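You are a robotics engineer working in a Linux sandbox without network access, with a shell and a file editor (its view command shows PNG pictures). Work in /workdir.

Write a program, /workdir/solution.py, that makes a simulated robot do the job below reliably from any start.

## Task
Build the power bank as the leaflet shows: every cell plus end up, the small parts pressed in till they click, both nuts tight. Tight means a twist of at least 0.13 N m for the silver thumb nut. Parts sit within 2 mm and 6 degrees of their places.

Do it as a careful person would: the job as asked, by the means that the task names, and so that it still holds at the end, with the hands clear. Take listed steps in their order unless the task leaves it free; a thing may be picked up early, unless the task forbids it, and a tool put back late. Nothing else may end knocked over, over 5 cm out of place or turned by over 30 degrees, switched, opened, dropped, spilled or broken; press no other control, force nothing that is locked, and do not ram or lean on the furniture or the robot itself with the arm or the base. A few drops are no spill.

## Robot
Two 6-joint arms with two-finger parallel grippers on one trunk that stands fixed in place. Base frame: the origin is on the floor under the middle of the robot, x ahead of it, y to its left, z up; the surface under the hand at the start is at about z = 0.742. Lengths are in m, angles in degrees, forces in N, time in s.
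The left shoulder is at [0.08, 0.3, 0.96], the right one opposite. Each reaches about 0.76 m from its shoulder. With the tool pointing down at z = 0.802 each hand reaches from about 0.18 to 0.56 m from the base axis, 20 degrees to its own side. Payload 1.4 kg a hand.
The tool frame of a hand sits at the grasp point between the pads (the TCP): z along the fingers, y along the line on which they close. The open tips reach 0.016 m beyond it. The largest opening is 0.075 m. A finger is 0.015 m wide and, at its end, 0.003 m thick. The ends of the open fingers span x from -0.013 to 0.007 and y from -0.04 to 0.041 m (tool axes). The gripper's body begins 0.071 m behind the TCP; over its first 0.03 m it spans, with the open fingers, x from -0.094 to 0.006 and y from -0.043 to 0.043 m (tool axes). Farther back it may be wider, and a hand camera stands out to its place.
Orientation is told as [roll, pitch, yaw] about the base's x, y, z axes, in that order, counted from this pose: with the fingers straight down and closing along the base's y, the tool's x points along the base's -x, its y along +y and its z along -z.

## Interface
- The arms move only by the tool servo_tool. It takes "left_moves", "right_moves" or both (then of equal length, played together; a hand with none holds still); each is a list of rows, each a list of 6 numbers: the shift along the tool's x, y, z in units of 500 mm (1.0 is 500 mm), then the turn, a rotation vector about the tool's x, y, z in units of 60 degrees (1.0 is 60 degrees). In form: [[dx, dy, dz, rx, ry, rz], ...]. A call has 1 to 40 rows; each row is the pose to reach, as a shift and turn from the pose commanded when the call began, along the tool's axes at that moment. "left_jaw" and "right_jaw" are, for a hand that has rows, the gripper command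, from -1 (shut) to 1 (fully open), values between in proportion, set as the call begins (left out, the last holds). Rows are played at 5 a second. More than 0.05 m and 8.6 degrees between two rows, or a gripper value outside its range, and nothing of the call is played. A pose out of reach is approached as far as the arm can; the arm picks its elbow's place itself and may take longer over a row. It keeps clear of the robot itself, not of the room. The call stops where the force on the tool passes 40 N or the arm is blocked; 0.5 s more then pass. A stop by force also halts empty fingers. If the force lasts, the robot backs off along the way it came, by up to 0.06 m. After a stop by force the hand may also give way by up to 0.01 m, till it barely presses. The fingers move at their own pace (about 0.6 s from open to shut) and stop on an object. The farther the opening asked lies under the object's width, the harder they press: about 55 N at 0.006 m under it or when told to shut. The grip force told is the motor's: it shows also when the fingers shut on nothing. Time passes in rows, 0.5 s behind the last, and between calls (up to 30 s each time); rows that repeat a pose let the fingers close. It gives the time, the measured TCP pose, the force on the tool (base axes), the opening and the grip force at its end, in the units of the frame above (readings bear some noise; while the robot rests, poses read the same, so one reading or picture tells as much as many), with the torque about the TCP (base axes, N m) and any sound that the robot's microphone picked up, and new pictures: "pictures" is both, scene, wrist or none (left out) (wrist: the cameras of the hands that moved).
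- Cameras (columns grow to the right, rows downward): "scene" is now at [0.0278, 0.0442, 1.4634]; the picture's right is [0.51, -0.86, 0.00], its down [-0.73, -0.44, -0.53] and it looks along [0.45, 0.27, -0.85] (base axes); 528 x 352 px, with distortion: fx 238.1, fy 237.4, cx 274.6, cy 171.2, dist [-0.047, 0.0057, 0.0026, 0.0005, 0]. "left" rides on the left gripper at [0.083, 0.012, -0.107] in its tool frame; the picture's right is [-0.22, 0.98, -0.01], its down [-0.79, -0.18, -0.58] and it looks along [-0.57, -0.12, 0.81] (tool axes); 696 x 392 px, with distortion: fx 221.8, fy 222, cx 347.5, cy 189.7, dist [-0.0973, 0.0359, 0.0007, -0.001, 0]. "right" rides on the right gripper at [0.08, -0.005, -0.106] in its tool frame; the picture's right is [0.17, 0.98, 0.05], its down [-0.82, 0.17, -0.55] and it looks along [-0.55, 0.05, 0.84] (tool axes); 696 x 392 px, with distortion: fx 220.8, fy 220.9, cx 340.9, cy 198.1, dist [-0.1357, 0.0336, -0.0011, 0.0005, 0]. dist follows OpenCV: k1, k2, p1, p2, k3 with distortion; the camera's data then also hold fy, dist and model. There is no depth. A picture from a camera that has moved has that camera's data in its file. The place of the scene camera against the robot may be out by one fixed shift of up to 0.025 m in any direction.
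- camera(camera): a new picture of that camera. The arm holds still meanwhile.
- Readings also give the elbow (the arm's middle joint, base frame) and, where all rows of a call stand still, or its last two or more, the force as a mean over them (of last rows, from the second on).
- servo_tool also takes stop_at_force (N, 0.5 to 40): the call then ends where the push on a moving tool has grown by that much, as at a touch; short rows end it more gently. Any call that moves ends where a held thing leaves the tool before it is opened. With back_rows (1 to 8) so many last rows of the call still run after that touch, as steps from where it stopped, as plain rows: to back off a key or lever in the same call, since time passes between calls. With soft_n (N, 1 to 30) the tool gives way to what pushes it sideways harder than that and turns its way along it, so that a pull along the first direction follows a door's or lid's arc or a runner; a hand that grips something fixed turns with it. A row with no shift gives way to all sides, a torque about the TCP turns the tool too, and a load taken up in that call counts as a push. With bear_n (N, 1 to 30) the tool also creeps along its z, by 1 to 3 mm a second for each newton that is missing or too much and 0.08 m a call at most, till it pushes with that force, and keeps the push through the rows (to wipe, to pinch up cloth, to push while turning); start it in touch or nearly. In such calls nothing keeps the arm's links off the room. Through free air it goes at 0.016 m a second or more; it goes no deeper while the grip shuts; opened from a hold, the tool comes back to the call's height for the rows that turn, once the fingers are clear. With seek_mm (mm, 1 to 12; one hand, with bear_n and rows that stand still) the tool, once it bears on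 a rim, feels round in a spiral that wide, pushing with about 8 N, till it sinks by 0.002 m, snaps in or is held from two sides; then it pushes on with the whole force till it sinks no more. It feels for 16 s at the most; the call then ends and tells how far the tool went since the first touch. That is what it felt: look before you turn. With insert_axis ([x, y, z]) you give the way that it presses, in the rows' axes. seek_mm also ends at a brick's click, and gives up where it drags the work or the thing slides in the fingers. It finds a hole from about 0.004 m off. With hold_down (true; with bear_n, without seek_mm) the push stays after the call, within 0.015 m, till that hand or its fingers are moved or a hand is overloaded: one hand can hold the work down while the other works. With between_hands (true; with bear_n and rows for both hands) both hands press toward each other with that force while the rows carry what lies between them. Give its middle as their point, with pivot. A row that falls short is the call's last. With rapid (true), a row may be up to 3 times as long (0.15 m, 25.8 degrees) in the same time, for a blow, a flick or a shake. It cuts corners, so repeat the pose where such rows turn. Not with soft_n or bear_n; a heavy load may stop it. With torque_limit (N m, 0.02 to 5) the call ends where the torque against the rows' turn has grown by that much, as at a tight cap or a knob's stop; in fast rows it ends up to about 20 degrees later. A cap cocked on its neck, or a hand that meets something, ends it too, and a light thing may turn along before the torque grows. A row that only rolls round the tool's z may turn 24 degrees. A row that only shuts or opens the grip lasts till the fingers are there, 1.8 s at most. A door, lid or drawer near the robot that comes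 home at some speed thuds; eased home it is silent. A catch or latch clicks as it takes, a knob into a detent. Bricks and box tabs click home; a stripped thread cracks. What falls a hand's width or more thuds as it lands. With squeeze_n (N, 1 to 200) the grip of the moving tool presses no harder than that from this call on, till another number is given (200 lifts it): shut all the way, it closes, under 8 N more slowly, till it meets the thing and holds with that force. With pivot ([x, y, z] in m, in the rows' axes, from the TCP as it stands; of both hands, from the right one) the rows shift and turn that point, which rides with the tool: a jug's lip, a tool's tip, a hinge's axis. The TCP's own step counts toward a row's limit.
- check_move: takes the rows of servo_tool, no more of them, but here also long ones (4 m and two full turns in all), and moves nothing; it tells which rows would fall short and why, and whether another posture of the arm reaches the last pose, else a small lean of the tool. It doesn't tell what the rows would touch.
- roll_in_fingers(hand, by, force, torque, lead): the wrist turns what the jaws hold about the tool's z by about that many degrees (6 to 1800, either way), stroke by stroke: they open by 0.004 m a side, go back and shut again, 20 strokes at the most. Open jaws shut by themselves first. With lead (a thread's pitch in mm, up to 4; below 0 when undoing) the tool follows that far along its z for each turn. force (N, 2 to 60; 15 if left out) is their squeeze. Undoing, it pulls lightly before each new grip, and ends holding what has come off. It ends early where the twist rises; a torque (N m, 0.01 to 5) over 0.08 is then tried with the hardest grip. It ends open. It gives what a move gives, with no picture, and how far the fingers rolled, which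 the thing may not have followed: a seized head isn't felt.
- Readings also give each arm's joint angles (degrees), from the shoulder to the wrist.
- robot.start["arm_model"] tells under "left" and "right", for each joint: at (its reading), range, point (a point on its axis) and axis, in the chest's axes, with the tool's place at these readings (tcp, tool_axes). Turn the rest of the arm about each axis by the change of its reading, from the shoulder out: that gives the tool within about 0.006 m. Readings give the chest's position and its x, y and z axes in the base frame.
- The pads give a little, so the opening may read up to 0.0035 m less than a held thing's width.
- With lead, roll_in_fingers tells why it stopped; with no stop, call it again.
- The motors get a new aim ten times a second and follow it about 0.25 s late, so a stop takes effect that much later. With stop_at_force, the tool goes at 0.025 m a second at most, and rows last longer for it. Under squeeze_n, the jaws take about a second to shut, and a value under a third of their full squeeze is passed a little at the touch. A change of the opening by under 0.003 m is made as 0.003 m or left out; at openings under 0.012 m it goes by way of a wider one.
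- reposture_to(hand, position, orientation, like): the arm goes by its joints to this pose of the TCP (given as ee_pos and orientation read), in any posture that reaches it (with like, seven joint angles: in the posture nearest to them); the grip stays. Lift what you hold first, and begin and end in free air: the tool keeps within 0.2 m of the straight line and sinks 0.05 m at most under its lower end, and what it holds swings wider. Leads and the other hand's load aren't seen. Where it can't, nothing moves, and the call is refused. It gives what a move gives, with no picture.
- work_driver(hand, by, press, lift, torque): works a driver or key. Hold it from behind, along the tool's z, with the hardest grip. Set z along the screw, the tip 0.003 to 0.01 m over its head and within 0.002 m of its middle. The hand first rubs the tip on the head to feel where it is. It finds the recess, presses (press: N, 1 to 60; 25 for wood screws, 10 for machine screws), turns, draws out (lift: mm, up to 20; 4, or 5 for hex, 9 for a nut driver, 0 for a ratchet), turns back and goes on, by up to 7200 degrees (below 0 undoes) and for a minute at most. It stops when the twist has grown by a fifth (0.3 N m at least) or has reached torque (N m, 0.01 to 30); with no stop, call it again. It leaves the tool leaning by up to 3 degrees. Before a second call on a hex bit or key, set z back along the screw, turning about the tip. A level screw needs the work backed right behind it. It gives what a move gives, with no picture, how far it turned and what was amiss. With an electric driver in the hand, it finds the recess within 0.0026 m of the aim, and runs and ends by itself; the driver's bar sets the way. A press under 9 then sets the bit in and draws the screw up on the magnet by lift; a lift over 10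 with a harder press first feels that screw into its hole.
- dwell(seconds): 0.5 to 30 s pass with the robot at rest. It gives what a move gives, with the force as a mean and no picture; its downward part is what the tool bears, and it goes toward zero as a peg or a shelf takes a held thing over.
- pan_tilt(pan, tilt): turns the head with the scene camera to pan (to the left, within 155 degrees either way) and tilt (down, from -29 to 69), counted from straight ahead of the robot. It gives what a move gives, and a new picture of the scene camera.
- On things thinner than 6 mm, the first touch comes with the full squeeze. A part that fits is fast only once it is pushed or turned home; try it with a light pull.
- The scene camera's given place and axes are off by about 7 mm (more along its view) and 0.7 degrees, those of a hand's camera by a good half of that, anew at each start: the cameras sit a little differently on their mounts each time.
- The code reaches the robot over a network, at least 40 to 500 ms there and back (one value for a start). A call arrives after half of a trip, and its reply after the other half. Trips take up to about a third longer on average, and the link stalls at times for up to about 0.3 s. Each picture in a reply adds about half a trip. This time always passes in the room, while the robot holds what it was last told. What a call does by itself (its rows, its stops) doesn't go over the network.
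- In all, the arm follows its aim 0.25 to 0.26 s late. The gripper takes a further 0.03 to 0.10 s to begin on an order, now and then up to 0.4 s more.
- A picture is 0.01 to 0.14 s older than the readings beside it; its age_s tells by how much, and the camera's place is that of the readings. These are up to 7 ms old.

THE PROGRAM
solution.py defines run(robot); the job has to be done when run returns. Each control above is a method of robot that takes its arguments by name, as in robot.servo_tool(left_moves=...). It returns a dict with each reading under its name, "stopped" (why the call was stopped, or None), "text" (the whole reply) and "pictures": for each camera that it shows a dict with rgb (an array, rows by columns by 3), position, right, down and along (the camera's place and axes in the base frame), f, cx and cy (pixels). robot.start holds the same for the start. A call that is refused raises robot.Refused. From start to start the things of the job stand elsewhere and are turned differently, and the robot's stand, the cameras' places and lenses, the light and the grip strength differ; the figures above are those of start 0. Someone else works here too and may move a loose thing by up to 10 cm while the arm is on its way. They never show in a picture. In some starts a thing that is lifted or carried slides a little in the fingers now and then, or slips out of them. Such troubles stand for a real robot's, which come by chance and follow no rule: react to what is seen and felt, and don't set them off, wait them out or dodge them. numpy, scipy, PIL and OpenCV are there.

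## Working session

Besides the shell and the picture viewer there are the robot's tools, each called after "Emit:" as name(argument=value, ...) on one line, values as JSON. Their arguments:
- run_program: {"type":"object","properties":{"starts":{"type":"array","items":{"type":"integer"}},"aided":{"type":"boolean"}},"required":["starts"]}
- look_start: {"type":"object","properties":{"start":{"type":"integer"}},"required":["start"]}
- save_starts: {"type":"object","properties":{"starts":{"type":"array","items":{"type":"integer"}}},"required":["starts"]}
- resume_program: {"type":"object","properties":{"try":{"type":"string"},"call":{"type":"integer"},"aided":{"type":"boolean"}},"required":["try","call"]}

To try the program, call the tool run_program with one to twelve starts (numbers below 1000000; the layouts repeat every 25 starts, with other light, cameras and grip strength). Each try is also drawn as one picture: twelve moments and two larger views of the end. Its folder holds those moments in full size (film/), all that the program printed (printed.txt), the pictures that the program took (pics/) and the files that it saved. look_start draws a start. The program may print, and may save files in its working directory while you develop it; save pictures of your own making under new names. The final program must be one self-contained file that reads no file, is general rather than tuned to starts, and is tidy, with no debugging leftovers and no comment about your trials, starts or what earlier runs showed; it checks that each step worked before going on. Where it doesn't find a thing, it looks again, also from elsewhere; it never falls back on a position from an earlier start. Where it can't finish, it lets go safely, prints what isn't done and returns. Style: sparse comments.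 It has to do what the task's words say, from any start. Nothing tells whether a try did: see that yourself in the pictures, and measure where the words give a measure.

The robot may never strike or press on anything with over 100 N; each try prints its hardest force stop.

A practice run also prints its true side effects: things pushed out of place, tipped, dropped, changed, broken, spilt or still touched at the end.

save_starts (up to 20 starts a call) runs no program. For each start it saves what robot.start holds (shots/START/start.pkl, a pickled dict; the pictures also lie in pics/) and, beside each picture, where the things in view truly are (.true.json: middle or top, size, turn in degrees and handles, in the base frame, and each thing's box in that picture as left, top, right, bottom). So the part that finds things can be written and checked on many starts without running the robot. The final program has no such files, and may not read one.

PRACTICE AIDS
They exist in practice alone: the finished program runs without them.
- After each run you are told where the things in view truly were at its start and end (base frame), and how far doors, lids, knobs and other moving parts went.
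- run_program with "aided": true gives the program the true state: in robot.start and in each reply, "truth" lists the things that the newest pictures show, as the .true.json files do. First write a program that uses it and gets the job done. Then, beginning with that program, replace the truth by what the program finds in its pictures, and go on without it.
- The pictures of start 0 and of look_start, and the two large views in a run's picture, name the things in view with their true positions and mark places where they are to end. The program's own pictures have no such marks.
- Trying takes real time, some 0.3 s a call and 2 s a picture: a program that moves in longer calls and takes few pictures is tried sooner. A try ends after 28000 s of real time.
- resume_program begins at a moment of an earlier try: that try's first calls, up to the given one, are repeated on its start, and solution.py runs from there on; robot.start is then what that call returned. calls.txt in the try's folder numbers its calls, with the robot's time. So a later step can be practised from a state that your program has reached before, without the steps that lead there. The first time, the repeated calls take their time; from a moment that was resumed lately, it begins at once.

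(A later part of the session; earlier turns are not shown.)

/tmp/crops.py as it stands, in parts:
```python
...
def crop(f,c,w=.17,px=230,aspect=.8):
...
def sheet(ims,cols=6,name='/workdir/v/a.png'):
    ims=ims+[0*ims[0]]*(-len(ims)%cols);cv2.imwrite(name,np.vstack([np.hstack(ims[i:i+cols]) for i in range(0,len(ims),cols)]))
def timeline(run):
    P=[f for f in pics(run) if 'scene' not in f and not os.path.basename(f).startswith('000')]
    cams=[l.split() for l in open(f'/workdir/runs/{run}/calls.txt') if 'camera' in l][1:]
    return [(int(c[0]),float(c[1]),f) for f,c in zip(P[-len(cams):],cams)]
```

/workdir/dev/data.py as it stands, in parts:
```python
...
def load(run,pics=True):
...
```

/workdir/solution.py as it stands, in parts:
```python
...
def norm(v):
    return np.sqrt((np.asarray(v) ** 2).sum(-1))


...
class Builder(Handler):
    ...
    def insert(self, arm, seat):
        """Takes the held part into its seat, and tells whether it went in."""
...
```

View /workdir/v/a.png

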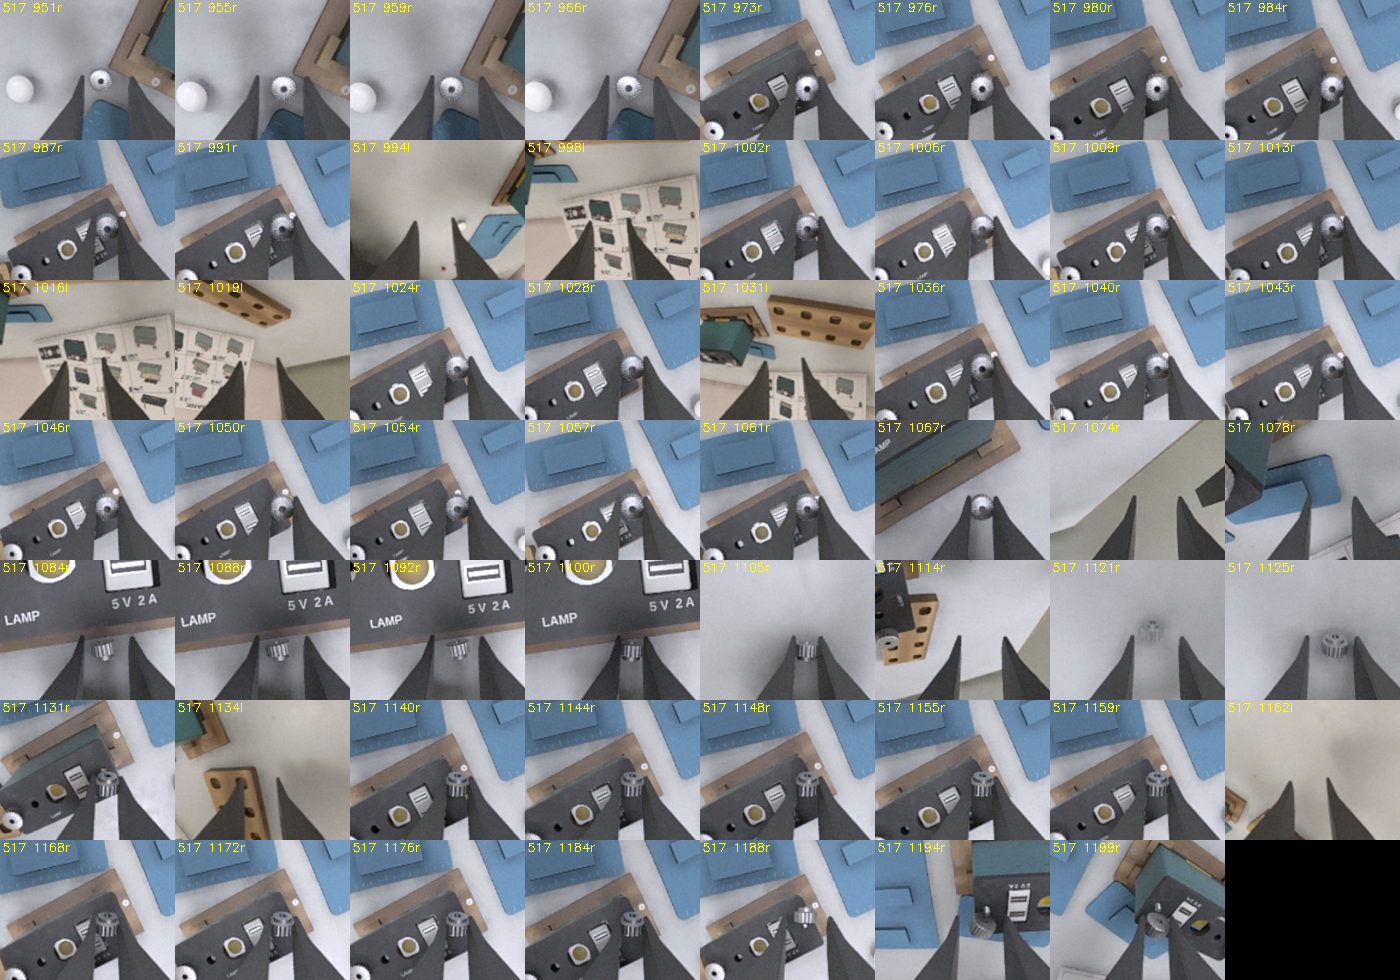

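View /workdir/v/b.png

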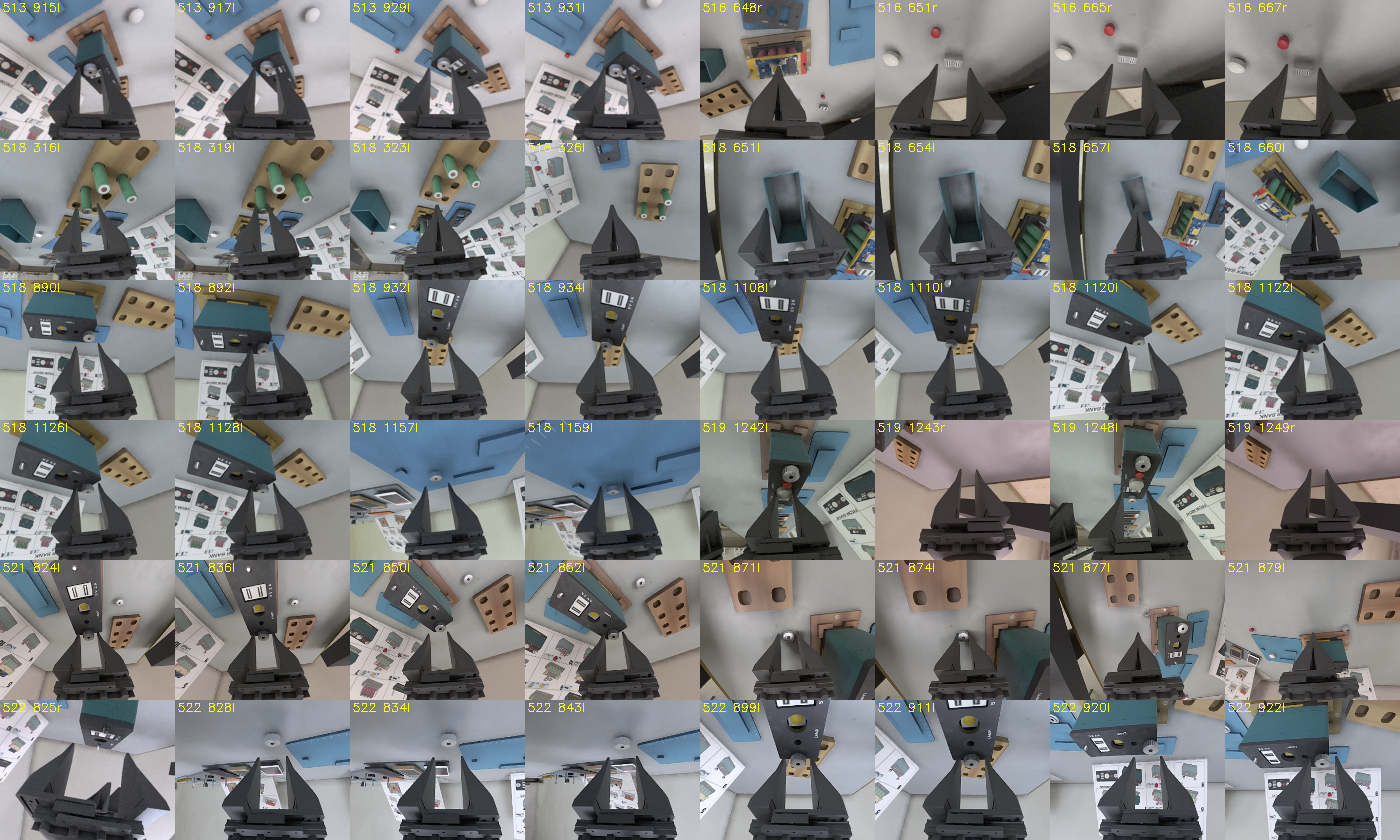

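```bash
cd /workdir && timeout 250 python - <<'E'
import sys;sys.path.insert(0,'/tmp')
from crops import *
tops={512:(.515,-.007,.837),513:(.469,.079,.843),514:(.506,.07,.843),515:(.504,-.014,.842),516:(.492,-.061,.83),518:(.475,.195,.843),519:(.497,.247,.824),520:(.541,-.004,.827),521:(.47,.16,.846),522:(.469,.043,.84),523:(.54,.107,.84)}
ims=[]
for s,c in tops.items():
    c=np.array(c)-[0,0,.02];last=None
    for n,t,f in timeline(f'057_start{s}'):
        if n<250: continue
        j=json.load(open(f[:-4]+'.json'));d=c-j['position'];r=np.linalg.norm(d)
        if r>.24 or -d[2]/r<.6 or d@j['along']/r<.75: continue
        o=crop(f,c,.1,60)[0].astype(float);b,g,rr=o.transpose(2,0,1)
        if ((rr>1.45*b)&(g>1.3*b)&(rr>175)&(g>.8*rr)).mean()>.1: break
        last=f
    ims.append(crop(last,c,.14,340)[0])
sheet(ims,4)
E
cmp solution.py runs/057_start523/solution.py && echo unchanged
```

```text
unchanged
```

View /workdir/v/a.png

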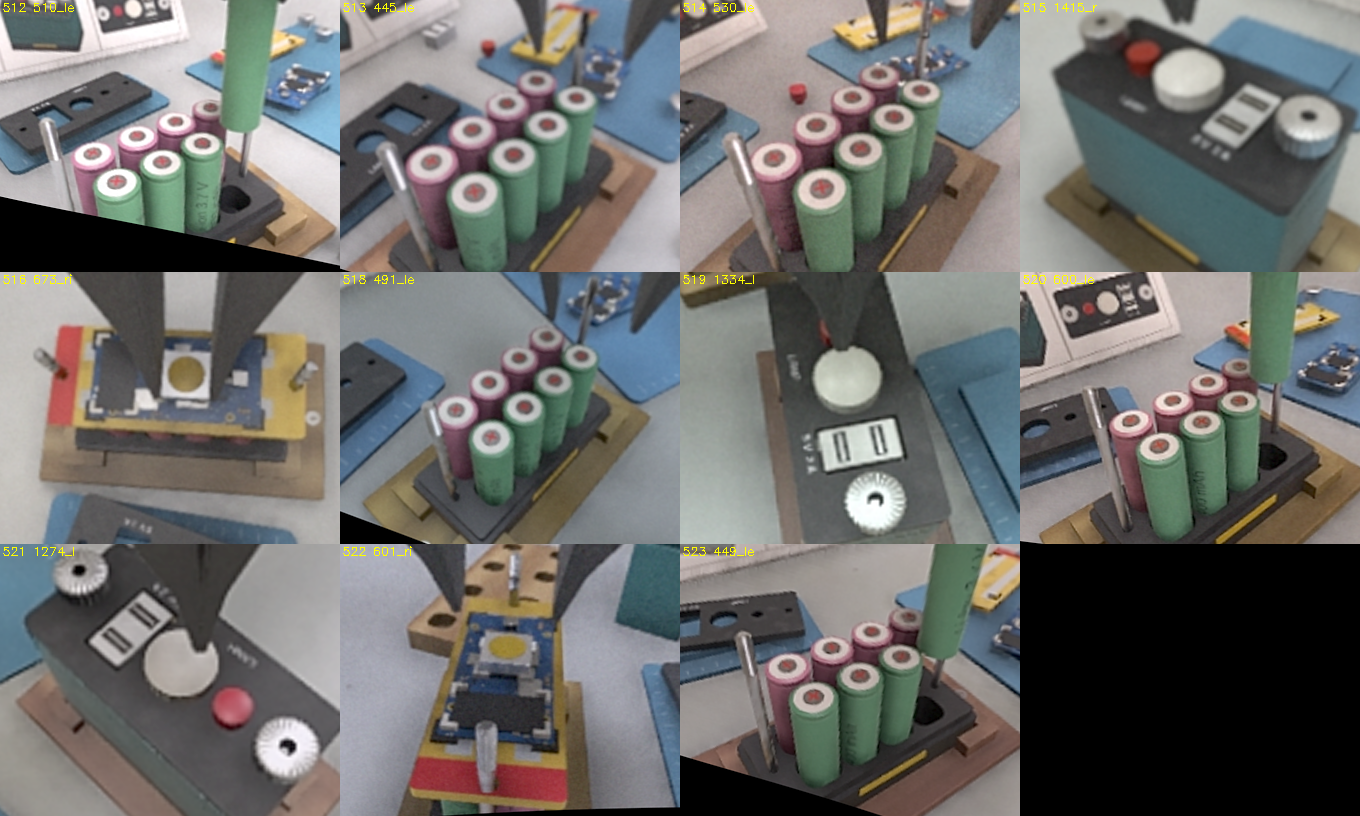

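```bash
cd /workdir && timeout 280 python - <<'E'
import sys;sys.path.insert(0,'/tmp')
from crops import *
tops={512:(.515,-.007,.837),515:(.504,-.014,.842),516:(.492,-.061,.83),519:(.497,.247,.824),520:(.541,-.004,.827),521:(.47,.16,.846),522:(.469,.043,.84),523:(.54,.107,.84)}
ims=[]
for s,c in tops.items():
    c=np.array(c)-[0,0,.02];good=[]
    for n,t,f in timeline(f'057_start{s}'):
        if not 250<n<700: continue
        j=json.load(open(f[:-4]+'.json'));d=c-j['position'];r=np.linalg.norm(d)
        if r>.26 or -d[2]/r<.45 or d@j['along']/r<.6: continue
        o=crop(f,c,.1,80)[0][14:].astype('f');o=o/np.median(cv2.imread(f)[::8,::8],axis=(0,1)).astype('f');h,sa,v=cv2.cvtColor(o/o.max(),cv2.COLOR_BGR2HSV).transpose(2,0,1)
        if ((h>38)&(h<62)&(sa>.4)).mean()>.1 and good: break
        if ((h>100)&(h<165)&(sa>.2)).mean()>.04: good.append(f)
    ims+=[crop(f,c,.14,340)[0] for f in good[-2:]]
sheet(ims,4)
E
```

```text
(no output)
```

View /workdir/v/a.png

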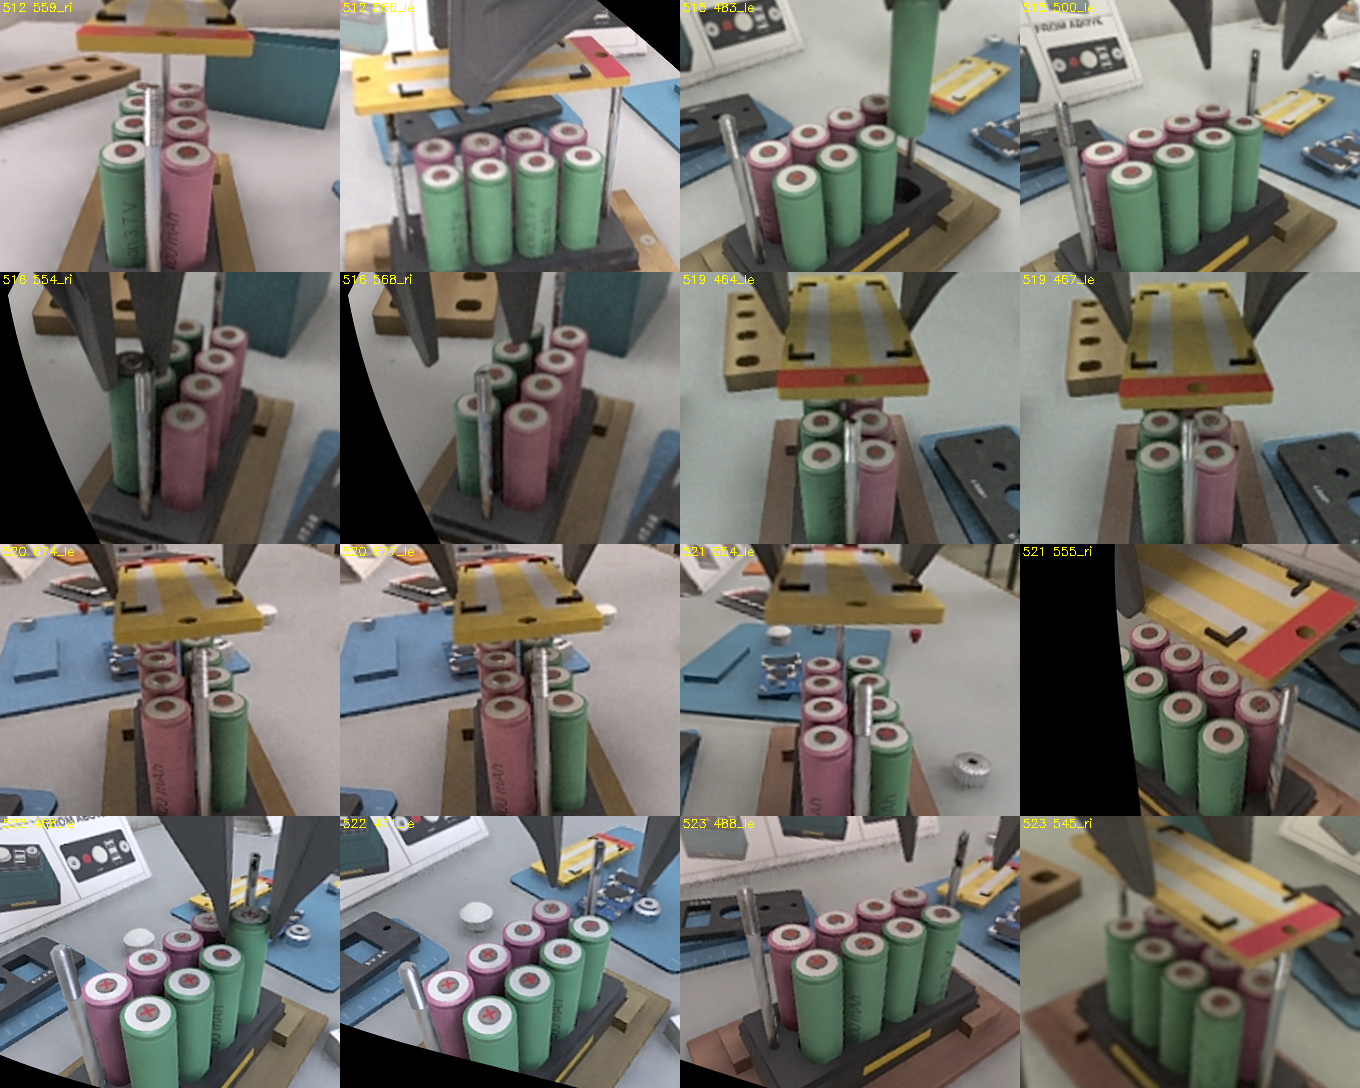

